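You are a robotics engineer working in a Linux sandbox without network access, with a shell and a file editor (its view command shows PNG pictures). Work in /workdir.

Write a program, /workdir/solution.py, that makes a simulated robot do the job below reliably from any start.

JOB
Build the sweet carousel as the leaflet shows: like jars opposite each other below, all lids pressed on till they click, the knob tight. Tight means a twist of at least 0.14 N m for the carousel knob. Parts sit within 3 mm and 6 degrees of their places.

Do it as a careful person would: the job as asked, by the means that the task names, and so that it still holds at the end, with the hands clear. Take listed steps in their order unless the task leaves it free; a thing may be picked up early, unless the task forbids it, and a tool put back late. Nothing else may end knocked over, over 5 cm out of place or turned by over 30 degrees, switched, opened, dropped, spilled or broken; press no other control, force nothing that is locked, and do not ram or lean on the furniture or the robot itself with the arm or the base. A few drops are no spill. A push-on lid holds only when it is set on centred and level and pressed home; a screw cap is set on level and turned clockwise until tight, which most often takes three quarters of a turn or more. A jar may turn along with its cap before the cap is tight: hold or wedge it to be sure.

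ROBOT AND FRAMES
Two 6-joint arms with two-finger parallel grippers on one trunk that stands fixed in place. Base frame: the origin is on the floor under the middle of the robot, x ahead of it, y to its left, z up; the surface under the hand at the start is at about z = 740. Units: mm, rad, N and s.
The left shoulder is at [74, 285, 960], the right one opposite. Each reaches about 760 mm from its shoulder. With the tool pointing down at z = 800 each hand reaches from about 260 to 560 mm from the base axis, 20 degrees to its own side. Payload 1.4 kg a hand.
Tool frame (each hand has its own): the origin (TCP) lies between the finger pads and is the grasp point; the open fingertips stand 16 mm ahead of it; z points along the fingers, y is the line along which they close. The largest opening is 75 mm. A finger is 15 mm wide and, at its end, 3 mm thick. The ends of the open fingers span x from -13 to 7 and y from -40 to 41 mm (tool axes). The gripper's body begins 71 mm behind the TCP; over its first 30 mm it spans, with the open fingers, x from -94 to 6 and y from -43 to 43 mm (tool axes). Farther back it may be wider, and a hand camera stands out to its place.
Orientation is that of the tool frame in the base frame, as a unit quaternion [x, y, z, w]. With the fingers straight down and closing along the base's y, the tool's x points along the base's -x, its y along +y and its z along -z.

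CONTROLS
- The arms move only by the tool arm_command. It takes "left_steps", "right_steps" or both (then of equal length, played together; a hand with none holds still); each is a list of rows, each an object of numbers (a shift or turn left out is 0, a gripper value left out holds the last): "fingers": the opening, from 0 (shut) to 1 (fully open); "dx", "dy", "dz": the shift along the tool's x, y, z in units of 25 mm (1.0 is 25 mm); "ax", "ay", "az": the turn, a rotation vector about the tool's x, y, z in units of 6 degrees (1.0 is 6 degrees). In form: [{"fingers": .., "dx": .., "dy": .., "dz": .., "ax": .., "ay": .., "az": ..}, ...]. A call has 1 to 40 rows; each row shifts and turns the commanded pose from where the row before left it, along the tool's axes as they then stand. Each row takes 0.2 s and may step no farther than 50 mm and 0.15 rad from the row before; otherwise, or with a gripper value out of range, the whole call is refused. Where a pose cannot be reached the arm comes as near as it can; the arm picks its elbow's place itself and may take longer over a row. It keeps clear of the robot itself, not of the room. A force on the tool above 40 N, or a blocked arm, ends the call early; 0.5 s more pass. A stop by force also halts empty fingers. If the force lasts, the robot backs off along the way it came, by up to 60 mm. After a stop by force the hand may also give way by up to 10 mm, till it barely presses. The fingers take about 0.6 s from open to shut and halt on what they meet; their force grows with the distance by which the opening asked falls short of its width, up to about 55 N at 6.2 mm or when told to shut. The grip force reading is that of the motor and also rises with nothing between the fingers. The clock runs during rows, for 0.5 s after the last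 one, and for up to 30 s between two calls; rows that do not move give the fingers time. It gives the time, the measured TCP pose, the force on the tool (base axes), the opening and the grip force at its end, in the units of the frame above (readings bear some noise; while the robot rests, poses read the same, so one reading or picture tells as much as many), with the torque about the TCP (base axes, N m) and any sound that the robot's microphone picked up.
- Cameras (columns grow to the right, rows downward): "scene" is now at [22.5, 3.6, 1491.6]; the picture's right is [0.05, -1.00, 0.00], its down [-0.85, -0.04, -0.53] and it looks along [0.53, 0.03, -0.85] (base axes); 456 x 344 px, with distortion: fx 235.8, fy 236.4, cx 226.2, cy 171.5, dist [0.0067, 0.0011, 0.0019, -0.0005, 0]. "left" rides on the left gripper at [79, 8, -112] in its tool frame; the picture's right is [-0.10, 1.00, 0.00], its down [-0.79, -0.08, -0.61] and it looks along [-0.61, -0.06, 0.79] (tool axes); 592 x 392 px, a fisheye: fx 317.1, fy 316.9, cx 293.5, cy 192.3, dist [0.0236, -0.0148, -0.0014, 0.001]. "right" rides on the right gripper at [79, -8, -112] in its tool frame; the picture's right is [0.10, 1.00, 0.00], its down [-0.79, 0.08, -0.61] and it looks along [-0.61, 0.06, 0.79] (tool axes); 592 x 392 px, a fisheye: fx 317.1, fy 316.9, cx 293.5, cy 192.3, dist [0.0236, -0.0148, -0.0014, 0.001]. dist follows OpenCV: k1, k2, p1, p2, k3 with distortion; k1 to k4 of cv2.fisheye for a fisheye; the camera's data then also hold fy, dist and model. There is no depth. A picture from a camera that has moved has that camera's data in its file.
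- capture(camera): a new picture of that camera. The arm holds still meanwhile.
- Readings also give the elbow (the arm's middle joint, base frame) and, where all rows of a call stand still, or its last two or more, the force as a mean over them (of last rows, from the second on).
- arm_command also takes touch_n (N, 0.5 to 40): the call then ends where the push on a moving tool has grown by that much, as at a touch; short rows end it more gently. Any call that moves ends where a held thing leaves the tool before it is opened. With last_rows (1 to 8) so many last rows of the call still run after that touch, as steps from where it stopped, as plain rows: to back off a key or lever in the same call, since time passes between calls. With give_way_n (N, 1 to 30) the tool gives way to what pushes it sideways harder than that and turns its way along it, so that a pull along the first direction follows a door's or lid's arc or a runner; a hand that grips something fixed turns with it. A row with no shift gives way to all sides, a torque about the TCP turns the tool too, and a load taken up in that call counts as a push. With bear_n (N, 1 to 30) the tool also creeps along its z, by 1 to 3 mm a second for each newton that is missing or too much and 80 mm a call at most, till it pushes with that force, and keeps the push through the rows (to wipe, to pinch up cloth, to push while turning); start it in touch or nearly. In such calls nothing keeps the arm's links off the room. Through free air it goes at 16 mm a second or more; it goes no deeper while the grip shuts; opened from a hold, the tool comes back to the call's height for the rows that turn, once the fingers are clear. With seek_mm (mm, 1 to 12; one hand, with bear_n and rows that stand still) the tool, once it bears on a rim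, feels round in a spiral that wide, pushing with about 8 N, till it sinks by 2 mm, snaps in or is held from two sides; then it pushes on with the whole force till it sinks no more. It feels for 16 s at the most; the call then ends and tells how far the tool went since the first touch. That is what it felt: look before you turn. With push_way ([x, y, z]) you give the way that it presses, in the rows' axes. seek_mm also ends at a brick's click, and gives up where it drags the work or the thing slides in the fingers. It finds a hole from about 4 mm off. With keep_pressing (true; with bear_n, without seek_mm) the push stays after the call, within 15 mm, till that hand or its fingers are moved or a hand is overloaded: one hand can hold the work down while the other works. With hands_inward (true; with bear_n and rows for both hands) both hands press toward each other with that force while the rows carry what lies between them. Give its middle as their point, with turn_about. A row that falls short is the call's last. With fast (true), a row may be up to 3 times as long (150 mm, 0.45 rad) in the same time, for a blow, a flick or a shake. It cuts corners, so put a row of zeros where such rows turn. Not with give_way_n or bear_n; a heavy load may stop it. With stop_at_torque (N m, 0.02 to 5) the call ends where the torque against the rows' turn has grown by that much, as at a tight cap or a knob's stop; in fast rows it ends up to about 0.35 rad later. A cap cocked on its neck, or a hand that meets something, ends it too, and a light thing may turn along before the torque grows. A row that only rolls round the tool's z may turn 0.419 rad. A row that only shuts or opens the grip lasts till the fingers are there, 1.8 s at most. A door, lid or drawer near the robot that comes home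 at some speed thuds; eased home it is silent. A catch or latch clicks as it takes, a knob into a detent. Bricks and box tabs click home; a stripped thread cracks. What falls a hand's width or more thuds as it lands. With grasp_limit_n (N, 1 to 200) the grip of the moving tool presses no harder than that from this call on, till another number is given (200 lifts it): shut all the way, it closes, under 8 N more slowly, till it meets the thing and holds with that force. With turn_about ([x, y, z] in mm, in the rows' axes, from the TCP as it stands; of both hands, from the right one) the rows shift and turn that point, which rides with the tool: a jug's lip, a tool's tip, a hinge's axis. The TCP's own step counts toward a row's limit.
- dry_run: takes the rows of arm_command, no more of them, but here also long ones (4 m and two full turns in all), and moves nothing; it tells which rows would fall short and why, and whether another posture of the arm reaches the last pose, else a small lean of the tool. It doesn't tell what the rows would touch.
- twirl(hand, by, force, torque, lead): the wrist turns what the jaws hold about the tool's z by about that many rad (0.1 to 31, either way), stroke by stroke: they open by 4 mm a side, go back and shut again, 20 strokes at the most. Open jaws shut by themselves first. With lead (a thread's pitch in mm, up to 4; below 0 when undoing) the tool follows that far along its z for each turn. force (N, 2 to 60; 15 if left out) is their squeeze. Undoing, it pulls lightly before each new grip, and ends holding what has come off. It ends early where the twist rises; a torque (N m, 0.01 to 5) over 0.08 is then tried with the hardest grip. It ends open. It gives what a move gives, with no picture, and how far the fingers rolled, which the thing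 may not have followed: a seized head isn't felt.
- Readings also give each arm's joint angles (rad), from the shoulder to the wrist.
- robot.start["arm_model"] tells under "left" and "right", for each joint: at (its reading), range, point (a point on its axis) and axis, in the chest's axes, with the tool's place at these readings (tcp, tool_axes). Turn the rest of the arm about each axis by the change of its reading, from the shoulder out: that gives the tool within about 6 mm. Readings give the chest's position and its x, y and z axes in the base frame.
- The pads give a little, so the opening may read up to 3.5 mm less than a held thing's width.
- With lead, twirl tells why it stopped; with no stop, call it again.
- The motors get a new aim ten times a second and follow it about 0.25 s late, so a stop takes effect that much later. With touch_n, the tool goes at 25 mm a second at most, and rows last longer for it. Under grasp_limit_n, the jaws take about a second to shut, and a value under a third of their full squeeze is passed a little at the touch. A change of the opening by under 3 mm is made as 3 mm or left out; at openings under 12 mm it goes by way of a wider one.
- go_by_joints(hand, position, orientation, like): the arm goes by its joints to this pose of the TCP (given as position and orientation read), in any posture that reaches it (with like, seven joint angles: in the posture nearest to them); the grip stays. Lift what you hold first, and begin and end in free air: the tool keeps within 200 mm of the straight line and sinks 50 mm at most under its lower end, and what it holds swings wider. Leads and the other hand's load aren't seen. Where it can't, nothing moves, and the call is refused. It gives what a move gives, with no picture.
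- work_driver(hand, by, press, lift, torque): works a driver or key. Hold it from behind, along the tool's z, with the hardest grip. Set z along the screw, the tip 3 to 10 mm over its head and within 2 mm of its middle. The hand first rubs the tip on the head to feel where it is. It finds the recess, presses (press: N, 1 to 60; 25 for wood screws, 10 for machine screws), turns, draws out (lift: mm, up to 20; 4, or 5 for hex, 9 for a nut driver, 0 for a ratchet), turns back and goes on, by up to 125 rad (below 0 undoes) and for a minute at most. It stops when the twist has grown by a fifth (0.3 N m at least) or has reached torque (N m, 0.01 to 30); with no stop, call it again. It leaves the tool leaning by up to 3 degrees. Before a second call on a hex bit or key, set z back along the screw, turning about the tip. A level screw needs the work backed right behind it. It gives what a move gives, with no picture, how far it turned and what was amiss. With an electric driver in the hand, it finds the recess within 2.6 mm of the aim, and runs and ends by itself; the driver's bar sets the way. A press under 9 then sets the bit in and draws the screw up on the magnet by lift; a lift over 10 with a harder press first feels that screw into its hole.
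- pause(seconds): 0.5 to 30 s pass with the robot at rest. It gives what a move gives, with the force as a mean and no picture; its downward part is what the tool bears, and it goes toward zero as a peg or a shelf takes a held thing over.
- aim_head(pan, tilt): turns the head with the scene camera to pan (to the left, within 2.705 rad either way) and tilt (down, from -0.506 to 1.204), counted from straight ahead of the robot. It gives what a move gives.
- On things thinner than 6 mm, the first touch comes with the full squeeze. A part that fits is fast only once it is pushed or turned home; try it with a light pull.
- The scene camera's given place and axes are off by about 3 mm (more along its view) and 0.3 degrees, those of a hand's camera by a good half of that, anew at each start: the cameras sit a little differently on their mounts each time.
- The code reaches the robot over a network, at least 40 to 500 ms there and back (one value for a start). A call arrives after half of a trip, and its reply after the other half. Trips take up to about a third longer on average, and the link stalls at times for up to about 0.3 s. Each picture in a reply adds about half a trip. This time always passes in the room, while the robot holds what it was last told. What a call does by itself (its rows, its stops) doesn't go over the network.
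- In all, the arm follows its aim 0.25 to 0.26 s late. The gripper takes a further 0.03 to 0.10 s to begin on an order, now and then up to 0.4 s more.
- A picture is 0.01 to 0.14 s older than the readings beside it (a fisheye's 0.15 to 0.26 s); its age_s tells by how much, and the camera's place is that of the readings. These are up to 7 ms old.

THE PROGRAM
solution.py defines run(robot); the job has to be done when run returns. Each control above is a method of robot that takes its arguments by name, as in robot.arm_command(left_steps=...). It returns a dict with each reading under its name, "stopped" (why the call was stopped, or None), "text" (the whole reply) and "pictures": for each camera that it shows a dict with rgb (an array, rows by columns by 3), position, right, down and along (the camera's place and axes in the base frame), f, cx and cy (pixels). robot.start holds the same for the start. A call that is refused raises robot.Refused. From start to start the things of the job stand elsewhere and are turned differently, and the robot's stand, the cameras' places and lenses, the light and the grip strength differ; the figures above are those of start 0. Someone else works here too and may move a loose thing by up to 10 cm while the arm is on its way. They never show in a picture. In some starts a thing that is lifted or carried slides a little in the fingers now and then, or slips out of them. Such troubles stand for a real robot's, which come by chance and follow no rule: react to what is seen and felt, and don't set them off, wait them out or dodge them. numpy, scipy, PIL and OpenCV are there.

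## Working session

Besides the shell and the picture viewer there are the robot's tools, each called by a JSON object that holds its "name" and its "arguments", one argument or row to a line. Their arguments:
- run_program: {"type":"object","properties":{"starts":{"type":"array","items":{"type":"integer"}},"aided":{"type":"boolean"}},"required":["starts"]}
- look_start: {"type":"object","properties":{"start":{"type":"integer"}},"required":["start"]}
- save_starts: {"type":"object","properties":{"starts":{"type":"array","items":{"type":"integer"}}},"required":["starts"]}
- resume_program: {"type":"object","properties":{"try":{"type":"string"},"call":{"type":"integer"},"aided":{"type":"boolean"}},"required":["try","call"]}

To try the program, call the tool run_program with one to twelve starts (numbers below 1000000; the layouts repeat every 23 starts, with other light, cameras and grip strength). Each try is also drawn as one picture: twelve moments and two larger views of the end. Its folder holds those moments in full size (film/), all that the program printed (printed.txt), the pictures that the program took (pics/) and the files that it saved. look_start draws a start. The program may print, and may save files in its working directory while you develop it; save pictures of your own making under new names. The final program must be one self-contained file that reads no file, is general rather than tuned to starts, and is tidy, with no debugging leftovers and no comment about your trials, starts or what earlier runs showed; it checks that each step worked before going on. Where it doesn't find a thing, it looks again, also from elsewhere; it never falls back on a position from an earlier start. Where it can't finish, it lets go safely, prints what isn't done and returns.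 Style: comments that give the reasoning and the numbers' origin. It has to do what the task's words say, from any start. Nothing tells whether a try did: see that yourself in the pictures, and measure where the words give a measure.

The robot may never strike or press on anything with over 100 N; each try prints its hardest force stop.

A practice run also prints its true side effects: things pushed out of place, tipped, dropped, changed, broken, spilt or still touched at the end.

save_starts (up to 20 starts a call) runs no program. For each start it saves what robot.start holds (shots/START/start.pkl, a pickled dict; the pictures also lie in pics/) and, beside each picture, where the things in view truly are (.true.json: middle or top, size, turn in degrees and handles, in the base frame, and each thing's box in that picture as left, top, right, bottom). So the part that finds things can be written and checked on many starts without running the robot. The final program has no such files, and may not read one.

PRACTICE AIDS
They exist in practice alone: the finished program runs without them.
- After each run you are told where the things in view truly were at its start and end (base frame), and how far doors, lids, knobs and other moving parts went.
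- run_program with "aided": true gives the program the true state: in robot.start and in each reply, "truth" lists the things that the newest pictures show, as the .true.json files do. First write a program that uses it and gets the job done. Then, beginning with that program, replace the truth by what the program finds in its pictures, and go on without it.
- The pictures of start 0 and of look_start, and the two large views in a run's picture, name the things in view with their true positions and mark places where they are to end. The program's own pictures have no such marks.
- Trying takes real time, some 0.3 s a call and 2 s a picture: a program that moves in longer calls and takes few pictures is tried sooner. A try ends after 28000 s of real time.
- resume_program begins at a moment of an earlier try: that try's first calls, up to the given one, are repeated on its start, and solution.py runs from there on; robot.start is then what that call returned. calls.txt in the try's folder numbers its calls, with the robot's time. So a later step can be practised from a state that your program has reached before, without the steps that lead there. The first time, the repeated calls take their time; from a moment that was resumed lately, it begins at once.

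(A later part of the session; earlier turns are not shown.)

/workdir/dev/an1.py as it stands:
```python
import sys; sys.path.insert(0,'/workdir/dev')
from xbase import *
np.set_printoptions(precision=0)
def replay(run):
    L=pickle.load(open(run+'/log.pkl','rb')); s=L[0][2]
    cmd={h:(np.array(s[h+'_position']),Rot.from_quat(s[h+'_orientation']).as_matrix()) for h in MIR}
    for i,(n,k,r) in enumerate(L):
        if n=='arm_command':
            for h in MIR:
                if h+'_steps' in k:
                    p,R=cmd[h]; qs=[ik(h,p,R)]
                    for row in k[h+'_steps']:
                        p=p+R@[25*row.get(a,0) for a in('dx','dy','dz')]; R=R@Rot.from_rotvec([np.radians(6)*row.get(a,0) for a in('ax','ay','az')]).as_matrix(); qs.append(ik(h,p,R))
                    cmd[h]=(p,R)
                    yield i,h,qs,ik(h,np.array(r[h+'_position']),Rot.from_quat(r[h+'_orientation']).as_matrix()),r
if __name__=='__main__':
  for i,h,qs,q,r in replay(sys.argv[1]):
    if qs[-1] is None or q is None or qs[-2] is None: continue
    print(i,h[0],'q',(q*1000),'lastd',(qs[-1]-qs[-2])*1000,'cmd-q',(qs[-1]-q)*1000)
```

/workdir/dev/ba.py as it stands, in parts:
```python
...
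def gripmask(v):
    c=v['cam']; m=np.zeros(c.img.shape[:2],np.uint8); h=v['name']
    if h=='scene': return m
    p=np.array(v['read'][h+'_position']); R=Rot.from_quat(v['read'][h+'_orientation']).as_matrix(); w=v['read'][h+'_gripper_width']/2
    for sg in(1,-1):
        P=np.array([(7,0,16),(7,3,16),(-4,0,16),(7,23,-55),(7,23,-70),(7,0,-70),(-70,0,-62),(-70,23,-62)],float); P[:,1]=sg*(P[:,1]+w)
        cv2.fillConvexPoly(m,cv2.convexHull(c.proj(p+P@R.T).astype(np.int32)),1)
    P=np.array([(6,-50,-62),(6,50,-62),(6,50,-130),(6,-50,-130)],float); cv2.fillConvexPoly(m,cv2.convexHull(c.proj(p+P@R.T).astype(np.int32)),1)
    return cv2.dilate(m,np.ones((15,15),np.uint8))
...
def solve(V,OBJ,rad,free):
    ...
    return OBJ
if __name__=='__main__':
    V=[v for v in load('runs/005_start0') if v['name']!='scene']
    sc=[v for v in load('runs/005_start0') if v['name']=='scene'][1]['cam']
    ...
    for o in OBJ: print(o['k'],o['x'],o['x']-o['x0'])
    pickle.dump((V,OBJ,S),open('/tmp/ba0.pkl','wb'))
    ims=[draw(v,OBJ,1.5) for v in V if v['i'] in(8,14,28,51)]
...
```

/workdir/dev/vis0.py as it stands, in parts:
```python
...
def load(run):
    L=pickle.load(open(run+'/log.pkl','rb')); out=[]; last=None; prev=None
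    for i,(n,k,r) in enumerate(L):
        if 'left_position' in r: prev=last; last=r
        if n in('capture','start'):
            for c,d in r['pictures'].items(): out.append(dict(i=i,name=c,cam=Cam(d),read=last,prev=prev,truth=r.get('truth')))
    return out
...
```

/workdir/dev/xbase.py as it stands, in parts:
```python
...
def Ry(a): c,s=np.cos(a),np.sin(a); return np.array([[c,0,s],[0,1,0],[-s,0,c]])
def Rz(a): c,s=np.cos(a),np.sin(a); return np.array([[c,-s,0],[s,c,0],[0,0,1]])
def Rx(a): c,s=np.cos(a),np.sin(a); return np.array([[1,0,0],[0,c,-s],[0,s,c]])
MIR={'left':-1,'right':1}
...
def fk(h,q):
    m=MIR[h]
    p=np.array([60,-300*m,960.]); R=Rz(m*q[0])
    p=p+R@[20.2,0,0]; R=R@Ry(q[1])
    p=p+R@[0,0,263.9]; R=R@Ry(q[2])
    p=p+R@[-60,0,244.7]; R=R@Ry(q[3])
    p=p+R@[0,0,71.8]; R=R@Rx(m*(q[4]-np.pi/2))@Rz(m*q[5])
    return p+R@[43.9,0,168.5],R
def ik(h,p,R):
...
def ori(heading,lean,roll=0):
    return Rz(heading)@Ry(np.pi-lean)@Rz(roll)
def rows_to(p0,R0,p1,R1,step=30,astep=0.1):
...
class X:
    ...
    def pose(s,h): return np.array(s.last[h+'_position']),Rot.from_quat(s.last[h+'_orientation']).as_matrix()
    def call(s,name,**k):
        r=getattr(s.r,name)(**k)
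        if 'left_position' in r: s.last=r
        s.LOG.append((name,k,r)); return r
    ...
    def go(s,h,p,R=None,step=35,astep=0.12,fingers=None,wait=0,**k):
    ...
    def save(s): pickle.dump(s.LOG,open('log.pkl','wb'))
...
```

```bash
cd /workdir; cat > dev/an3.py <<'E'
from ba import *
from an1 import replay
np.set_printoptions(precision=2)
def frames(h,q):
    m=MIR[h]; F=[]
    p=np.array([60,-300*m,960.]); R=np.eye(3); F.append((p,R,m*Z)); R=Rz(m*q[0])
    p=p+R@[20.2,0,0]; F.append((p,R,R[:,1])); R=R@Ry(q[1])
    p=p+R@[0,0,263.9]; F.append((p,R,R[:,1])); R=R@Ry(q[2])
    p=p+R@[-60,0,244.7]; F.append((p,R,R[:,1])); R=R@Ry(q[3])
    p=p+R@[0,0,71.8]; F.append((p,R,m*R[:,0])); R=R@Rx(m*(q[4]-np.pi/2))
    F.append((p,R,m*R[:,2])); R=R@Rz(m*q[5]); F.append((p+R@[43.9,0,168.5],R,None))
    return F
def gtorque(F):
    c=[(F[1][0]+F[2][0])/2,(F[2][0]+F[3][0])/2,F[3][0]+F[4][1]@[-20,0,50],F[4][0]+F[5][1]@[0,0,30],F[4][0]+F[5][1]@[0,0,80]]; ms=[1.47,.98,.47,.4,.7]
    return np.array([0]+[sum(np.cross(c[k]-F[j][0],-9.81e-3*ms[k]*Z)@F[j][2] for k in range(j-1,5)) for j in range(1,6)])
def basis(h,q,pc,sg,use):
    F=frames(h,q); B=[];N=[];P=[]
    tw=lambda p,a:np.r_[np.cross(a,pc-p),a]
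    tg=gtorque(F)
    for j in range(6):
        p,R,a=F[j]
        B.append(tw(p,a));N.append(f'off{j+1}');P.append(.03)
        if 'g' in use and j in(1,2,3,4): B.append(tw(p,a)*tg[j]);N.append(f'g{j+1}');P.append(.02)
        if 'b' in use: B.append(tw(p,a)*sg[j]);N.append(f'b{j+1}');P.append(.004)
        if 's' in use: B.append(tw(p,a)*(q[j]-[0,.4,1.8,.7,1.57,0][j]));N.append(f's{j+1}');P.append(.01)
        if 'h' in use:
            for fn in(np.sin,np.cos): B.append(tw(p,a)*fn(q[j]));N.append(f'h{fn.__name__[0]}{j+1}');P.append(.01)
    for j in range(7):
        p,R,a=F[j]
        for k in range(3):
            if ('r' in use or ('R' in use and j in(0,6))) and (a is None or abs(R[:,k]@a)<.5): B.append(tw(p,R[:,k]));N.append(f'r{j}{"xyz"[k]}');P.append(.01)
            if 't' in use or j==6 or ('T' in use and j==0): B.append(np.r_[R[:,k],0,0,0]);N.append(f't{j}{"xyz"[k]}');P.append(1.5)
    return np.array(B).T,N,np.array(P)
def data(V,run):
    SG={}; cur={h:np.zeros(6) for h in MIR}
    for i,h,qs,q,r in replay(run):
        qs=[x for x in qs if x is not None]
        for a,b in zip(qs,qs[1:]): cur[h]=np.clip(cur[h]+(b-a)/.01,-1,1)
        SG[i+1]=cur[h].copy()
    D={h:[] for h in MIR}
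    for v in V:
        h=v['name']; p=np.array(v['read'][h+'_position']); R=Rot.from_quat(v['read'][h+'_orientation']).as_matrix(); c=v['cam']; q=ik(h,p,R)
        if q is None: continue
        y=np.r_[v['p']-c.p,Rot.from_matrix(v['R']@c.R.T).as_rotvec()]; C=4*np.linalg.inv(v['H']+1e-6*np.eye(6))+np.diag([.2]*3+[.001]*3)**2
        D[h].append((q,c.p,SG.get(v['i'],np.zeros(6)),y,C,p,v['i']))
    return D
def fit(h,D,use,show=False):
    Bs=[basis(h,d[0],d[1],d[2],use) for d in D]; N,P=Bs[0][1:]
    Hs=[b[0].T@np.linalg.solve(d[4],b[0]) for b,d in zip(Bs,D)]; gs=[b[0].T@np.linalg.solve(d[4],d[3]) for b,d in zip(Bs,D)]
    H=sum(Hs)+np.diag(P**-2.); g=sum(gs); x=np.linalg.solve(H,g); E=[]
    for k,d in enumerate(D):
        r=d[3]-Bs[k][0]@np.linalg.solve(H-Hs[k],g-gs[k]); E.append(np.r_[r[:3]+np.cross(r[3:],d[5]-d[1]),np.degrees(r[3:])])
    r=[d[3]-b[0]@x for b,d in zip(Bs,D)]
    ev=sum(a@np.linalg.solve(d[4],a) for a,d in zip(r,D))+((x/P)**2).sum()+np.linalg.slogdet(H*np.outer(P,P))[1]
    print(h,use.ljust(7),'LOO rms',np.sqrt((np.array(E)**2).mean(0)),'-2logev %.0f'%ev)
    if show:
        sd=np.sqrt(np.diag(np.linalg.inv(H))); print('  ',' '.join('%s=%.1f(%.1f)'%(n,a*(1 if n[0]=='t' else 1e3),s*(1 if n[0]=='t' else 1e3)) for n,a,s in zip(N,x,sd)))
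    return E
if __name__=='__main__':
    V,OBJ,S=pickle.load(open('/tmp/ba0.pkl','rb')); D=data(V,'runs/005_start0')
    for h in MIR:
        for use in['','g','gR','gRT','gr','grt','grtb','grts','grth','grtbh','grtbs','gh','ghb','ghbRT']: fit(h,D[h],use,use in('grtbh',))
E
python3 dev/an3.py
```

```text
left         LOO rms [2.2  3.96 2.42 0.33 0.45 0.23] -2logev 3011
left g       LOO rms [1.86 4.27 1.64 0.45 0.42 0.23] -2logev 2739
left gR      LOO rms [1.6  3.25 1.11 0.24 0.38 0.13] -2logev 1216
left gRT     LOO rms [0.84 0.83 0.57 0.07 0.14 0.12] -2logev 297
left gr      LOO rms [1.58 3.24 1.22 0.21 0.46 0.18] -2logev 1049
left grt     LOO rms [0.86 0.8  0.72 0.1  0.14 0.12] -2logev 294
left grtb    LOO rms [1.03 0.61 0.58 0.12 0.14 0.1 ] -2logev 283
left grts    LOO rms [0.87 0.78 0.73 0.1  0.15 0.15] -2logev 305
left grth    LOO rms [0.78 0.96 0.69 0.11 0.15 0.14] -2logev 301
left grtbh   LOO rms [0.93 0.83 0.44 0.12 0.13 0.17] -2logev 287
   off1=3.5(10.9) b1=-2.3(0.4) hs1=-1.7(1.9) hc1=6.1(5.3) off2=16.3(13.0) g2=0.1(1.2) b2=-1.1(0.6) hs2=2.9(8.8) hc2=8.8(6.2) off3=1.5(10.8) g3=-0.8(1.5) b3=-0.5(0.4) hs3=-0.3(4.2) hc3=2.0(3.9) off4=36.0(13.5) g4=4.9(3.3) b4=0.0(0.6) hs4=4.1(4.7) hc4=11.0(5.2) off5=23.3(13.1) g5=-2.6(20.0) b5=-2.6(1.3) hs5=2.6(9.5) hc5=-1.0(10.0) off6=12.2(14.6) b6=-0.8(0.7) hs6=-0.2(4.0) hc6=7.8(8.7) r0x=1.4(1.2) t0x=9.8(0.6) r0y=-21.6(1.9) t0y=-1.1(0.6) t0z=-1.2(1.2) r1x=-7.5(3.2) t1x=0.8(1.1) t1y=-0.7(1.4) r1z=0.2(9.5) t1z=-1.2(1.2) r2x=0.5(2.5) t2x=0.1(1.5) t2y=-0.7(1.4) r2z=6.0(3.3) t2z=-0.5(1.1) r3x=-1.7(1.6) t3x=-0.4(1.4) t3y=-0.7(1.4) r3z=5.0(1.5) t3z=0.4(0.9) t4x=-0.1(1.2) r4y=4.4(9.3) t4y=-0.7(1.4) r4z=-1.3(9.6) t4z=-1.1(1.2) r5x=-2.6(9.5) t5x=-0.1(1.2) r5y=3.8(9.3) t5y=-0.8(1.4) t5z=-1.0(1.2) r6x=0.9(3.1) t6x=0.6(0.6) r6y=-4.5(2.5) t6y=1.2(0.8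) r6z=-3.6(9.3) t6z=-1.0(1.2)
left grtbs   LOO rms [0.97 0.56 0.54 0.12 0.13 0.21] -2logev 291
left gh      LOO rms [1.77 3.06 1.87 0.5  0.46 0.53] -2logev 1809
left ghb     LOO rms [1.6  2.77 1.33 0.6  0.56 0.71] -2logev 1503
left ghbRT   LOO rms [0.83 0.8  0.62 0.1  0.13 0.17] -2logev 294
right         LOO rms [3.26 4.9  2.73 0.39 0.25 0.19] -2logev 9983
right g       LOO rms [2.99 4.99 1.18 0.43 0.34 0.19] -2logev 8532
right gR      LOO rms [2.46 3.61 1.27 0.45 0.65 0.14] -2logev 4988
right gRT     LOO rms [0.51 0.86 0.39 0.07 0.13 0.14] -2logev 486
right gr      LOO rms [2.41 3.65 1.3  0.43 0.57 0.2 ] -2logev 4776
right grt     LOO rms [0.64 0.93 0.38 0.09 0.16 0.15] -2logev 489
right grtb    LOO rms [0.39 0.4  0.28 0.09 0.14 0.09] -2logev 361
right grts    LOO rms [0.56 0.93 0.41 0.09 0.15 0.14] -2logev 478
right grth    LOO rms [0.66 1.   0.39 0.07 0.11 0.18] -2logev 478
right grtbh   LOO rms [0.33 0.41 0.29 0.08 0.12 0.11] -2logev 363
   off1=4.4(10.0) b1=-2.2(0.2) hs1=-4.1(1.4) hc1=-4.4(3.0) off2=5.3(10.1) g2=0.2(1.1) b2=-0.7(0.3) hs2=2.9(8.6) hc2=0.1(5.9) off3=3.3(10.6) g3=1.0(1.6) b3=0.1(0.3) hs3=0.1(2.9) hc3=0.7(3.4) off4=29.0(13.0) g4=10.0(3.6) b4=-0.4(0.3) hs4=7.5(4.1) hc4=7.2(2.6) off5=-8.9(12.9) g5=1.3(19.1) b5=0.2(0.6) hs5=-1.0(9.5) hc5=0.4(9.7) off6=32.7(12.6) b6=-1.8(0.6) hs6=1.6(1.5) hc6=1.8(2.0) r0x=0.1(0.6) t0x=11.4(0.5) r0y=-15.9(1.2) t0y=-2.6(0.3) t0z=-1.6(1.2) r1x=-2.5(1.8) t1x=0.7(1.0) t1y=-0.0(1.4) r1z=0.5(9.5) t1z=-1.6(1.2) r2x=1.3(1.1) t2x=0.0(1.5) t2y=-0.0(1.4) r2z=-1.5(1.2) t2z=-0.0(0.9) r3x=0.2(1.2) t3x=-0.3(1.4) t3y=-0.0(1.4) r3z=0.7(0.8) t3z=0.2(0.9) t4x=-0.1(1.2) r4y=3.4(9.3) t4y=-0.0(1.4) r4z=2.7(9.4) t4z=1.1(1.2) r5x=-1.0(9.5) t5x=-0.1(1.2) r5y=2.3(9.1) t5y=0.0(1.3) t5z=0.8(1.2) r6x=-2.1(2.0) t6x=-1.5(0.3) r6y=-3.3(1.5) t6y=1.5(0.5) r6z=0.6(9.2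) t6z=0.8(1.2)
right grtbs   LOO rms [0.4  0.43 0.29 0.09 0.14 0.1 ] -2logev 369
right gh      LOO rms [2.2  2.58 1.25 0.36 0.32 0.7 ] -2logev 4532
right ghb     LOO rms [2.32 1.59 1.3  0.28 0.37 0.51] -2logev 2471
right ghbRT   LOO rms [0.3  0.36 0.3  0.07 0.11 0.1 ] -2logev 343
```

```bash
cd /workdir; cat > dev/x3.py <<'E'
def run(robot):
    x=X(robot); rng=np.random.default_rng(1); OUT=[]
    try:
        h='left'
        for p,lean in [([480,330,960],0.7),([380,330,860],0.3)]:
            x.go(h,p,ori(0.0,lean),wait=2); q0=ik(h,*x.cmd[h])
            amp=np.array([.012,.03,.03,.015,.015,.015])
            seq=[.2,.4,.6,.8,1,1.1,1.2,1.25,1.0,.6,.3,0,-.2,-.4,-.5,-.6,-.65,.5,.6,-.8,-.9,1.0,1.0]
            for s in seq:
                qc=q0+amp*s*np.array([1,1,-1,1,1,1]); pc,Rc=fk(h,qc)
                r=x.call('arm_command',left_steps=rows_to(*x.cmd[h],pc,Rc,8,.1)); x.cmd[h]=(pc,Rc)
                q=ik(h,*x.pose(h)); qj=np.delete(r[h+'_joint angles'],2)
                print(s,'cmd',((qc-q0)*1000).round(0),'q',((qj-q0)*1000).round(0),'e',((qc-qj)*1000).round(0),((qc-q)*1000).round(0),r[h+'_force'],r['time'])
            r=x.call('pause',seconds=3); print('pause',((np.delete(r[h+'_joint angles'],2)-q0)*1000).round(0))
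        x.go(h,[330,380,800],ori(0.0,0.6),fingers=0.0,wait=2)
        for z in (760,745,730,710,690,670,700,760):
            x.go(h,[330,380,z],step=8,wait=2); r=x.last; print('   e',((ik(h,*x.cmd[h])-np.delete(r[h+'_joint angles'],2))*1000).round(0),r[h+'_moment'])
        x.go(h,[330,380,720],step=5,touch_n=4)
        for i in range(2): x.go(h,x.cmd[h][0],wait=2)
        x.go(h,x.cmd[h][0]+[0,0,40],wait=2)
        x.go(h,x.cmd[h][0]-[0,0,35],wait=2)
        x.go(h,x.cmd[h][0],wait=14,bear_n=15)
        x.go(h,x.cmd[h][0],wait=2)
        x.go(h,x.cmd[h][0]+[0,0,40],wait=2)
    finally: x.save()
E
cat dev/xbase.py dev/x3.py > solution.py
```

```text
(no output)
```

{"name": "run_program", "arguments": {
  "starts": [0]
}}

```text
start 0: the program ran to its end; ended at 100 s after 67 calls; force stops 5, the hardest at 57 N; side effects: none; picture: runs/007_start0/film.png
truly, at the start (base frame, mm): carousel foot middle [530.0, -7.0, 850.0], turned -87.0 degrees; nylon washer middle [340.0, 21.0, 744.0], turned 62.0 degrees; large carousel tier middle [510.0, 402.0, 755.0], turned -21.0 degrees; lemon drop jar middle [576.0, 141.0, 774.0], turned -69.0 degrees; grape drop jar middle [609.0, -131.0, 774.0], turned -95.0 degrees; lemon drop jar middle [499.0, -400.0, 774.0], turned -90.0 degrees; grape drop jar middle [559.0, -501.0, 774.0], turned 8.0 degrees; small carousel tier middle [363.0, 173.0, 770.0], turned -90.0 degrees; mint drop jar middle [589.0, -389.0, 768.0], turned -18.0 degrees; mint drop jar middle [530.0, -186.0, 768.0], turned 95.0 degrees; mint drop jar middle [350.0, -338.0, 768.0], turned 18.0 degrees; spindle sleeve middle [310.0, -91.0, 777.0], turned 125.0 degrees; large jar lid middle [397.0, -143.0, 747.0], turned -179.0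 degrees; large jar lid middle [512.0, -280.0, 747.0], turned -71.0 degrees; large jar lid middle [425.0, -243.0, 747.0], turned 22.0 degrees; large jar lid middle [354.0, -422.0, 747.0], turned 66.0 degrees
truly, at the end (base frame, mm): carousel foot middle [530.0, -7.0, 850.0], turned -87.0 degrees; nylon washer middle [340.0, 21.0, 744.0], turned 62.0 degrees; large carousel tier middle [510.0, 402.0, 755.0], turned -21.0 degrees; lemon drop jar middle [576.0, 141.0, 774.0], turned -69.0 degrees; grape drop jar middle [609.0, -131.0, 774.0], turned -95.0 degrees; lemon drop jar middle [499.0, -400.0, 774.0], turned -90.0 degrees; grape drop jar middle [559.0, -501.0, 774.0], turned 8.0 degrees; small carousel tier middle [363.0, 173.0, 770.0], turned -90.0 degrees; mint drop jar middle [589.0, -389.0, 768.0], turned -18.0 degrees; mint drop jar middle [530.0, -186.0, 768.0], turned 95.0 degrees; mint drop jar middle [350.0, -338.0, 768.0], turned 18.0 degrees; spindle sleeve middle [310.0, -91.0, 777.0], turned 125.0 degrees; large jar lid middle [397.0, -143.0, 747.0], turned -179.0 degrees; large jar lid middle [512.0, -280.0, 747.0], turned -71.0 degrees; large jar lid middle [425.0, -243.0, 747.0], turned 22.0 degrees; large jar lid middle [354.0, -422.0, 747.0], turned 66.0 degrees
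 'stopped in row 3 (left hand): the force on the tool passed its limit at 52 N (the readings are from after the stop); the commanded pose is now the measured one']
   e [-2.  2. -0.  1. -2. -4.] [0.01, 0.14, 0.02]
58 go left t 82.4 p [319.4 376.2 763. ] err [-10.6  -3.8  63. ] [-0.76  0.47  0.12] F [-2.3, -0.2, 5.0] w 0.0 0.1 stopped in row 3 (left hand): the force on the tool passed its limit at 56 N (the readings are from after the stop); the commanded pose is now the measured one ['stops so far: 5, the hardest at 57 N', 'stopped in row 3 (left hand): the force on the tool passed its limit at 56 N (the readings are from after the stop); the commanded pose is now the measured one']
   e [-4.  2.  2. -2. -3. -4.] [-0.06, 0.09, 0.02]
59 go left t 84.2 p [320.8 376.4 762.1] err [-9.2 -3.6  2.1] [-0.43  1.2   0.21] F [-12.5, -2.3, 24.5] w 0.0 0.0 None ['stops so far: 5, the hardest at 57 N']
   e [ -2.  36. -17. -41.  -2.  -4.] [0.01, 0.24, -0.03]
60 go left t 85.6 p [318.4 375.8 763. ] err [-11.6  -4.2  43. ] [-0.76  1.67  0.1 ] F [-1.5, 1.1, 3.5] w 0.0 0.1 stopped in row 2 (left hand): the force on the tool changed by as much as was asked; the commanded pose now lies on the row's line, as far along as the tool got ['stops so far: 5, the hardest at 57 N', "stopped in row 2 (left hand): the force on the tool changed by as much as was asked; the commanded pose now lies on the row's line, as far along as the tool got"]
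61 go left t 87.2 p [318.4 375.8 763. ] err [0. 0. 0.] [0. 0. 0.] F [-2.2, 0.5, 4.9] w 0.0 0.0 None ['stops so far: 5, the hardest at 57 N']
62 go left t 88.7 p [318.4 375.8 763. ] err [0. 0. 0.] [0. 0. 0.] F [-1.3, -0.7, 4.8] w 0.0 0.1 None ['stops so far: 5, the hardest at 57 N']
63 go left t 90.5 p [317.1 374.5 798. ] err [-1.3 -1.3 -5. ] [0. 0. 0.] F [-0.7, -0.6, -2.2] w 0.0 0.1 None ['stops so far: 5, the hardest at 57 N']
64 go left t 92.1 p [322.9 376.7 770.1] err [4.5 0.9 2.1] [ 0.4  -1.16 -0.1 ] F [-0.5, -0.3, 1.9] w 0.0 0.0 None ['stops so far: 5, the hardest at 57 N']
65 go left t 96.1 p [322.1 374.3 762.3] err [ 3.7 -1.5 -5.7] [-0.03 -0.33  0.12] F [-8.2, -1.2, 15.9] w 0.0 0.1 None ['stops so far: 5, the hardest at 57 N']
66 go left t 97.8 p [322.1 374.3 762.3] err [ 3.7 -1.5 -5.7] [-0.03 -0.33  0.12] F [-7.6, -0.4, 16.3] w 0.0 0.0 None ['stops so far: 5, the hardest at 57 N']
67 go left t 99.5 p [323.7 372.7 795.5] err [  5.3  -3.1 -12.5] [-0.08 -0.22 -0.14] F [-1.0, 0.1, -0.7] w 0.0 0.0 None ['stops so far: 5, the hardest at 57 N']
```

```bash
cd /workdir; cut -c1-210 runs/007_start0/printed.txt | head -62 | sed 's/  */ /g'
```

```text
1 go left t 3.4 p [479.3 331.1 962.2] err [-0.7 1.1 2.2] [0.35 0.12 0.37] F [-1.0, 0.5, 1.0] w 75.0 0.0 None []
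0.2 cmd [ 2. 6. -6. 3. 3. 3.] q [ 1. 1. -6. 11. 9. 1.] e [ 2. 5. 0. -8. -6. 2.] [ 2. 5. 3. -10. -4. 3.] [-1.8, -0.6, -0.7] 4.5
0.4 cmd [ 5. 12. -12. 6. 6. 6.] q [ 5. 1. -6. 8. 10. 1.] e [ 0. 11. -6. -2. -4. 5.] [ 0. 12. -6. -2. -5. 4.] [-2.4, -0.2, -0.9] 5.7
0.6 cmd [ 7. 18. -18. 9. 9. 9.] q [ 3. 13. -15. 13. 7. 3.] e [ 4. 5. -3. -4. 2. 6.] [ 5. 5. -3. -2. 2. 5.] [-2.7, -0.1, -1.2] 6.9
0.8 cmd [ 10. 24. -24. 12. 12. 12.] q [ 7. 18. -16. 13. 10. 5.] e [ 3. 6. -8. -1. 2. 7.] [ 4. 6. -6. -2. 1. 7.] [-0.9, 0.3, 1.1] 8.1
1 cmd [ 12. 30. -30. 15. 15. 15.] q [ 8. 16. -18. 13. 10. 7.] e [ 4. 14. -12. 2. 5. 8.] [ 5. 13. -13. 3. 5. 10.] [-2.7, -0.4, -0.3] 9.2
1.1 cmd [ 13. 33. -33. 17. 16. 16.] q [ 10. 20. -16. 13. 10. 7.] e [ 3. 13. -17. 3. 6. 9.] [ 3. 14. -15. 4. 5. 9.] [-1.3, -0.6, -0.2] 10.4
1.2 cmd [ 14. 36. -36. 18. 18. 18.] q [ 10. 30. -32. 18. 12. 14.] e [ 5. 6. -4. -0. 6. 4.] [ 4. 5. -4. -2. 6. 4.] [-3.9, 0.7, -2.0] 11.6
1.25 cmd [ 15. 38. -38. 19. 19. 19.] q [ 14. 32. -36. 20. 14. 14.] e [ 1. 6. -1. -2. 5. 4.] [ 2. 5. -1. -1. 6. 5.] [-3.4, 0.5, -0.9] 12.8
1.0 cmd [ 12. 30. -30. 15. 15. 15.] q [ 12. 32. -36. 20. 14. 14.] e [ 0. -2. 6. -5. 1. 1.] [ 0. -1. 5. -3. 3. 2.] [0.4, 1.4, 0.7] 14.0
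0.6 cmd [ 7. 18. -18. 9. 9. 9.] q [ 8. 29. -25. 13. 9. 8.] e [ -1. -11. 7. -4. -0. 1.] [ -0. -11. 8. -4. -0. 1.] [3.2, 0.4, 1.7] 15.2
0.3 cmd [ 4. 9. -9. 5. 4. 4.] q [ 7. 25. -22. 13. 10. 8.] e [ -3. -16. 13. -9. -6. -4.] [ -3. -15. 12. -8. -4. -3.] [2.9, 0.0, 0.4] 16.4
0 cmd [0. 0. 0. 0. 0. 0.] q [ 5. 11. -10. 8. 5. 3.] e [ -5. -11. 10. -8. -5. -3.] [ -5. -10. 8. -5. -5. -2.] [2.1, 0.1, 1.0] 17.6
-0.2 cmd [-2. -6. 6. -3. -3. -3.] q [ 1. 11. -10. 8. 3. 0.] e [ -3. -17. 16. -11. -6. -3.] [ -3. -17. 15. -9. -6. -2.] [2.1, 0.5, -0.2] 18.7
-0.4 cmd [ -5. -12. 12. -6. -6. -6.] q [-0. 6. -8. 8. 3. -2.] e [ -5. -18. 20. -14. -9. -4.] [ -3. -17. 20. -13. -10. -5.] [2.9, -0.4, 0.5] 19.9
-0.5 cmd [ -6. -15. 15. -8. -8. -7.] q [-0. 2. -3. 6. 2. -4.] e [ -6. -17. 18. -14. -10. -4.] [ -5. -16. 18. -15. -10. -3.] [2.4, -0.2, 0.3] 21.1
-0.6 cmd [ -7. -18. 18. -9. -9. -9.] q [-0. 1. -3. 6. 2. -4.] e [ -7. -19. 21. -15. -11. -5.] [ -6. -19. 22. -18. -12. -5.] [2.6, 0.0, 0.3] 22.3
-0.65 cmd [ -8. -20. 20. -10. -10. -10.] q [-2. 1. -3. 6. 0. -7.] e [ -6. -20. 23. -16. -10. -3.] [ -4. -21. 22. -18. -8. -2.] [2.7, -0.1, -0.2] 23.5
0.5 cmd [ 6. 15. -15. 8. 8. 8.] q [ 3. 6. -6. 4. 5. -2.] e [ 3. 9. -9. 3. 2. 9.] [ 3. 9. -8. 3. 3. 9.] [-3.0, -0.5, -1.7] 24.7
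0.6 cmd [ 7. 18. -18. 9. 9. 9.] q [ 8. 11. -13. 8. 10. 7.] e [-1. 7. -5. 1. -1. 2.] [-0. 7. -5. 1. -3. 2.] [-3.3, -0.1, -1.4] 25.9
-0.8 cmd [-10. -24. 24. -12. -12. -12.] q [ -7. -8. 11. -3. -11. -6.] e [ -2. -16. 13. -9. -1. -6.] [ -2. -16. 12. -7. -3. -7.] [3.9, -1.0, 1.2] 27.3
-0.9 cmd [-11. -27. 27. -14. -14. -13.] q [ -9. -13. 18. -6. -14. -11.] e [ -2. -14. 9. -8. 0. -3.] [ -2. -13. 10. -8. -2. -2.] [2.4, -0.5, -0.3] 28.5
1.0 cmd [ 12. 30. -30. 15. 15. 15.] q [ 8. 20. -18. 6. 10. 10.] e [ 4. 10. -12. 9. 5. 5.] [ 4. 10. -12. 9. 6. 6.] [0.7, 0.1, -0.3] 29.9
1.0 cmd [ 12. 30. -30. 15. 15. 15.] q [ 10. 20. -18. 6. 10. 10.] e [ 2. 10. -12. 9. 5. 5.] [ 3. 10. -12. 9. 5. 5.] [-2.4, 1.1, -0.6] 31.1
pause [ 10. 22. -18. 6. 10. 10.]
26 go left t 37.4 p [385.6 328. 863.8] err [ 5.6 -2. 3.8] [-0.23 -1.34 -0.03] F [0.8, -0.5, 0.4] w 75.0 0.0 None []
0.2 cmd [ 2. 6. -6. 3. 3. 3.] q [ 5. 5. -8. -2. -2. 6.] e [-2. 1. 2. 5. 5. -3.] [-2. -0. 4. 5. 6. -2.] [-1.2, 0.4, -0.5] 38.5
0.4 cmd [ 5. 12. -12. 6. 6. 6.] q [ 7. 5. -8. -2. -2. 6.] e [-2. 7. -4. 8. 8. 0.] [-1. 5. -2. 8. 9. -1.] [-2.0, -0.3, 0.0] 39.7
0.6 cmd [ 7. 18. -18. 9. 9. 9.] q [ 7. 19. -20. 10. 2. 6.] e [ 0. -1. 2. -1. 7. 3.] [0. 0. 1. 0. 8. 2.] [-1.9, -0.4, -0.2] 40.9
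0.8 cmd [ 10. 24. -24. 12. 12. 12.] q [ 9. 19. -22. 10. 0. 6.] e [ 1. 5. -2. 2. 12. 6.] [ 2. 4. -3. 2. 11. 7.] [-2.3, -0.4, -0.6] 42.1
1 cmd [ 12. 30. -30. 15. 15. 15.] q [ 9. 28. -29. 14. 7. 12.] e [ 3. 2. -1. 1. 8. 3.] [ 5. 3. -2. 2. 9. 5.] [-2.2, 0.1, -1.1] 43.3
1.1 cmd [ 13. 33. -33. 16. 16. 16.] q [ 9. 28. -29. 14. 7. 12.] e [ 4. 5. -4. 2. 9. 5.] [ 5. 7. -6. 5. 11. 5.] [-1.5, -0.8, -0.7] 44.5
1.2 cmd [ 14. 36. -36. 18. 18. 18.] q [ 10. 31. -31. 14. 7. 12.] e [ 5. 5. -5. 4. 11. 6.] [ 5. 5. -6. 6. 12. 6.] [-1.9, 0.3, -0.8] 45.7
1.25 cmd [ 15. 38. -38. 19. 19. 19.] q [ 10. 31. -31. 14. 7. 12.] e [ 5. 6. -6. 5. 11. 7.] [ 5. 7. -7. 6. 12. 6.] [-1.9, 0.1, -0.3] 46.9
1.0 cmd [ 12. 30. -30. 15. 15. 15.] q [ 9. 31. -33. 17. 7. 12.] e [ 3. -1. 3. -2. 8. 3.] [ 3. -0. 1. -3. 8. 3.] [-1.4, -0.4, 0.3] 48.1
0.6 cmd [ 7. 18. -18. 9. 9. 9.] q [ 7. 29. -27. 12. 5. 10.] e [ 0. -11. 9. -3. 4. -1.] [ 1. -10. 8. -1. 3. -1.] [4.3, 0.1, -0.6] 49.4
0.3 cmd [ 4. 9. -9. 4. 4. 5.] q [ 5. 28. -24. 14. 5. 10.] e [ -1. -19. 15. -10. -1. -5.] [ -2. -18. 14. -7. -1. -6.] [3.2, -0.1, -0.2] 50.5
0 cmd [0. 0. 0. 0. 0. 0.] q [ 7. 12. -12. 7. 5. 3.] e [ -7. -12. 12. -7. -5. -3.] [ -6. -14. 11. -6. -4. -3.] [3.8, -0.2, -1.0] 51.6
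-0.2 cmd [-2. -6. 6. -3. -3. -3.] q [ 3. 8. -8. 7. 3. 1.] e [ -5. -14. 14. -10. -6. -4.] [ -6. -14. 13. -10. -9. -4.] [2.4, -0.1, -0.8] 52.9
-0.4 cmd [ -5. -12. 12. -6. -6. -6.] q [-2. 1. 2. 0. -2. -1.] e [ -3. -13. 10. -6. -4. -5.] [ -2. -13. 9. -3. -4. -6.] [3.3, 0.8, 0.6] 54.0
-0.5 cmd [ -6. -15. 15. -7. -8. -7.] q [-2. 0. 2. 0. -2. -1.] e [ -4. -15. 13. -8. -6. -6.] [ -4. -16. 12. -7. -5. -7.] [1.7, 0.0, -0.3] 55.3
-0.6 cmd [ -7. -18. 18. -9. -9. -9.] q [-3. -7. 8. 0. -2. -2.] e [ -4. -11. 10. -9. -7. -7.] [ -2. -11. 11. -8. -6. -6.] [2.5, 0.7, 0.0] 56.4
-0.65 cmd [ -8. -19. 19. -10. -10. -10.] q [-3. -7. 8. 0. -2. -2.] e [ -5. -13. 12. -10. -8. -7.] [ -2. -13. 13. -9. -6. -7.] [1.9, 0.6, -0.7] 57.6
0.5 cmd [ 6. 15. -15. 7. 8. 7.] q [ 5. 7. -8. 5. 7. 5.] e [ 1. 8. -7. 2. 0. 3.] [ 0. 7. -6. 3. -1. 3.] [-2.3, 0.3, -0.4] 58.8
0.6 cmd [ 7. 18. -18. 9. 9. 9.] q [ 5. 7. -8. 5. 7. 5.] e [ 2. 11. -10. 4. 2. 4.] [ 1. 10. -9. 4. 1. 4.] [-2.0, 0.2, -0.9] 59.9
-0.8 cmd [-10. -24. 24. -12. -12. -12.] q [ -3. -11. 13. -5. -5. -7.] e [ -6. -13. 11. -7. -7. -5.] [ -6. -14. 9. -5. -8. -3.] [2.6, -0.3, -0.7] 61.1
-0.9 cmd [-11. -27. 27. -13. -14. -13.] q [ -3. -14. 18. -7. -5. -7.] e [ -8. -13. 9. -7. -9. -6.] [ -7. -14. 9. -6. -9. -4.] [2.2, -1.1, -0.3] 62.3
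1.0 cmd [ 12. 30. -30. 15. 15. 15.] q [ 9. 22. -24. 14. 10. 10.] e [ 3. 8. -6. 1. 5. 5.] [ 4. 7. -6. 3. 3. 5.] [-2.7, 0.5, -1.0] 63.7
1.0 cmd [ 12. 30. -30. 15. 15. 15.] q [ 9. 22. -24. 14. 10. 10.] e [ 3. 8. -6. 1. 5. 5.] [ 3. 6. -6. 3. 3. 4.] [-2.7, 1.0, -0.4] 64.9
pause [ 9. 22. -24. 14. 10. 10.]
51 go left t 70.8 p [330.6 380.3 800.1] err [0.6 0.3 0.1] [0.08 0.55 0.14] F [1.8, -0.4, -0.8] w 0.0 41.7 None []
52 go left t 73.2 p [331.7 381.2 763.4] err [1.7 1.2 3.4] [ 0.44 -0.43 0.14] F [-0.6, -1.0, 3.3] w 0.0 42.3 None []
 e [-4. 15. 2. -9. -6. -3.] [-0.01, 0.05, 0.0]
53 go left t 75.1 p [330.7 380. 759.6] err [ 0.7 0. 14.6] [ 0.11 -0.54 0.03] F [-14.8, -1.9, 33.3] w 0.0 41.8 None []
 e [ -2. 84. 1. -75. -3. -3.] [-0.06, 0.39, 0.0]
54 go left t 76.4 p [330.1 380. 762.8] err [ 0.1 0. 32.8] [-0.14 -0.54 0.08] F [-4.1, -0.6, 9.4] w 0.0 0.1 stopped in row 2 (left hand): the force on the tool passed its limit at 57 N (the readings are from
 e [-3. 2. -1. -0. -2. -2.] [0.01, 0.13, -0.01]
55 go left t 77.9 p [327.7 379.3 763.2] err [-2.3 -0.7 53.2] [-0.14 -0.11 0.08] F [-2.3, -0.8, 6.6] w 0.0 0.1 stopped in row 3 (left hand): the force on the tool passed its limit at 49 N (the readings are from
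 e [-2. 1. 1. -2. -1. -2.] [0.0, 0.14, 0.0]
56 go left t 79.4 p [325.4 378.4 763.2] err [-4.6 -1.6 73.2] [-0.25 -0. 0.04] F [-2.4, -0.4, 7.2] w 0.0 0.0 stopped in row 3 (left hand): the force on the tool passed its limit at 54 N (the readings are from
 e [-2. 0. 1. -2. -1. -1.] [0.0, 0.14, -0.02]
57 go left t 81.0 p [323.1 377.4 763.2] err [-6.9 -2.6 93.2] [-0.44 0.22 -0.14] F [-2.9, -0.9, 7.1] w 0.0 0.0 stopped in row 3 (left hand): the force on the tool passed its limit at 52 N (the readings are from
```

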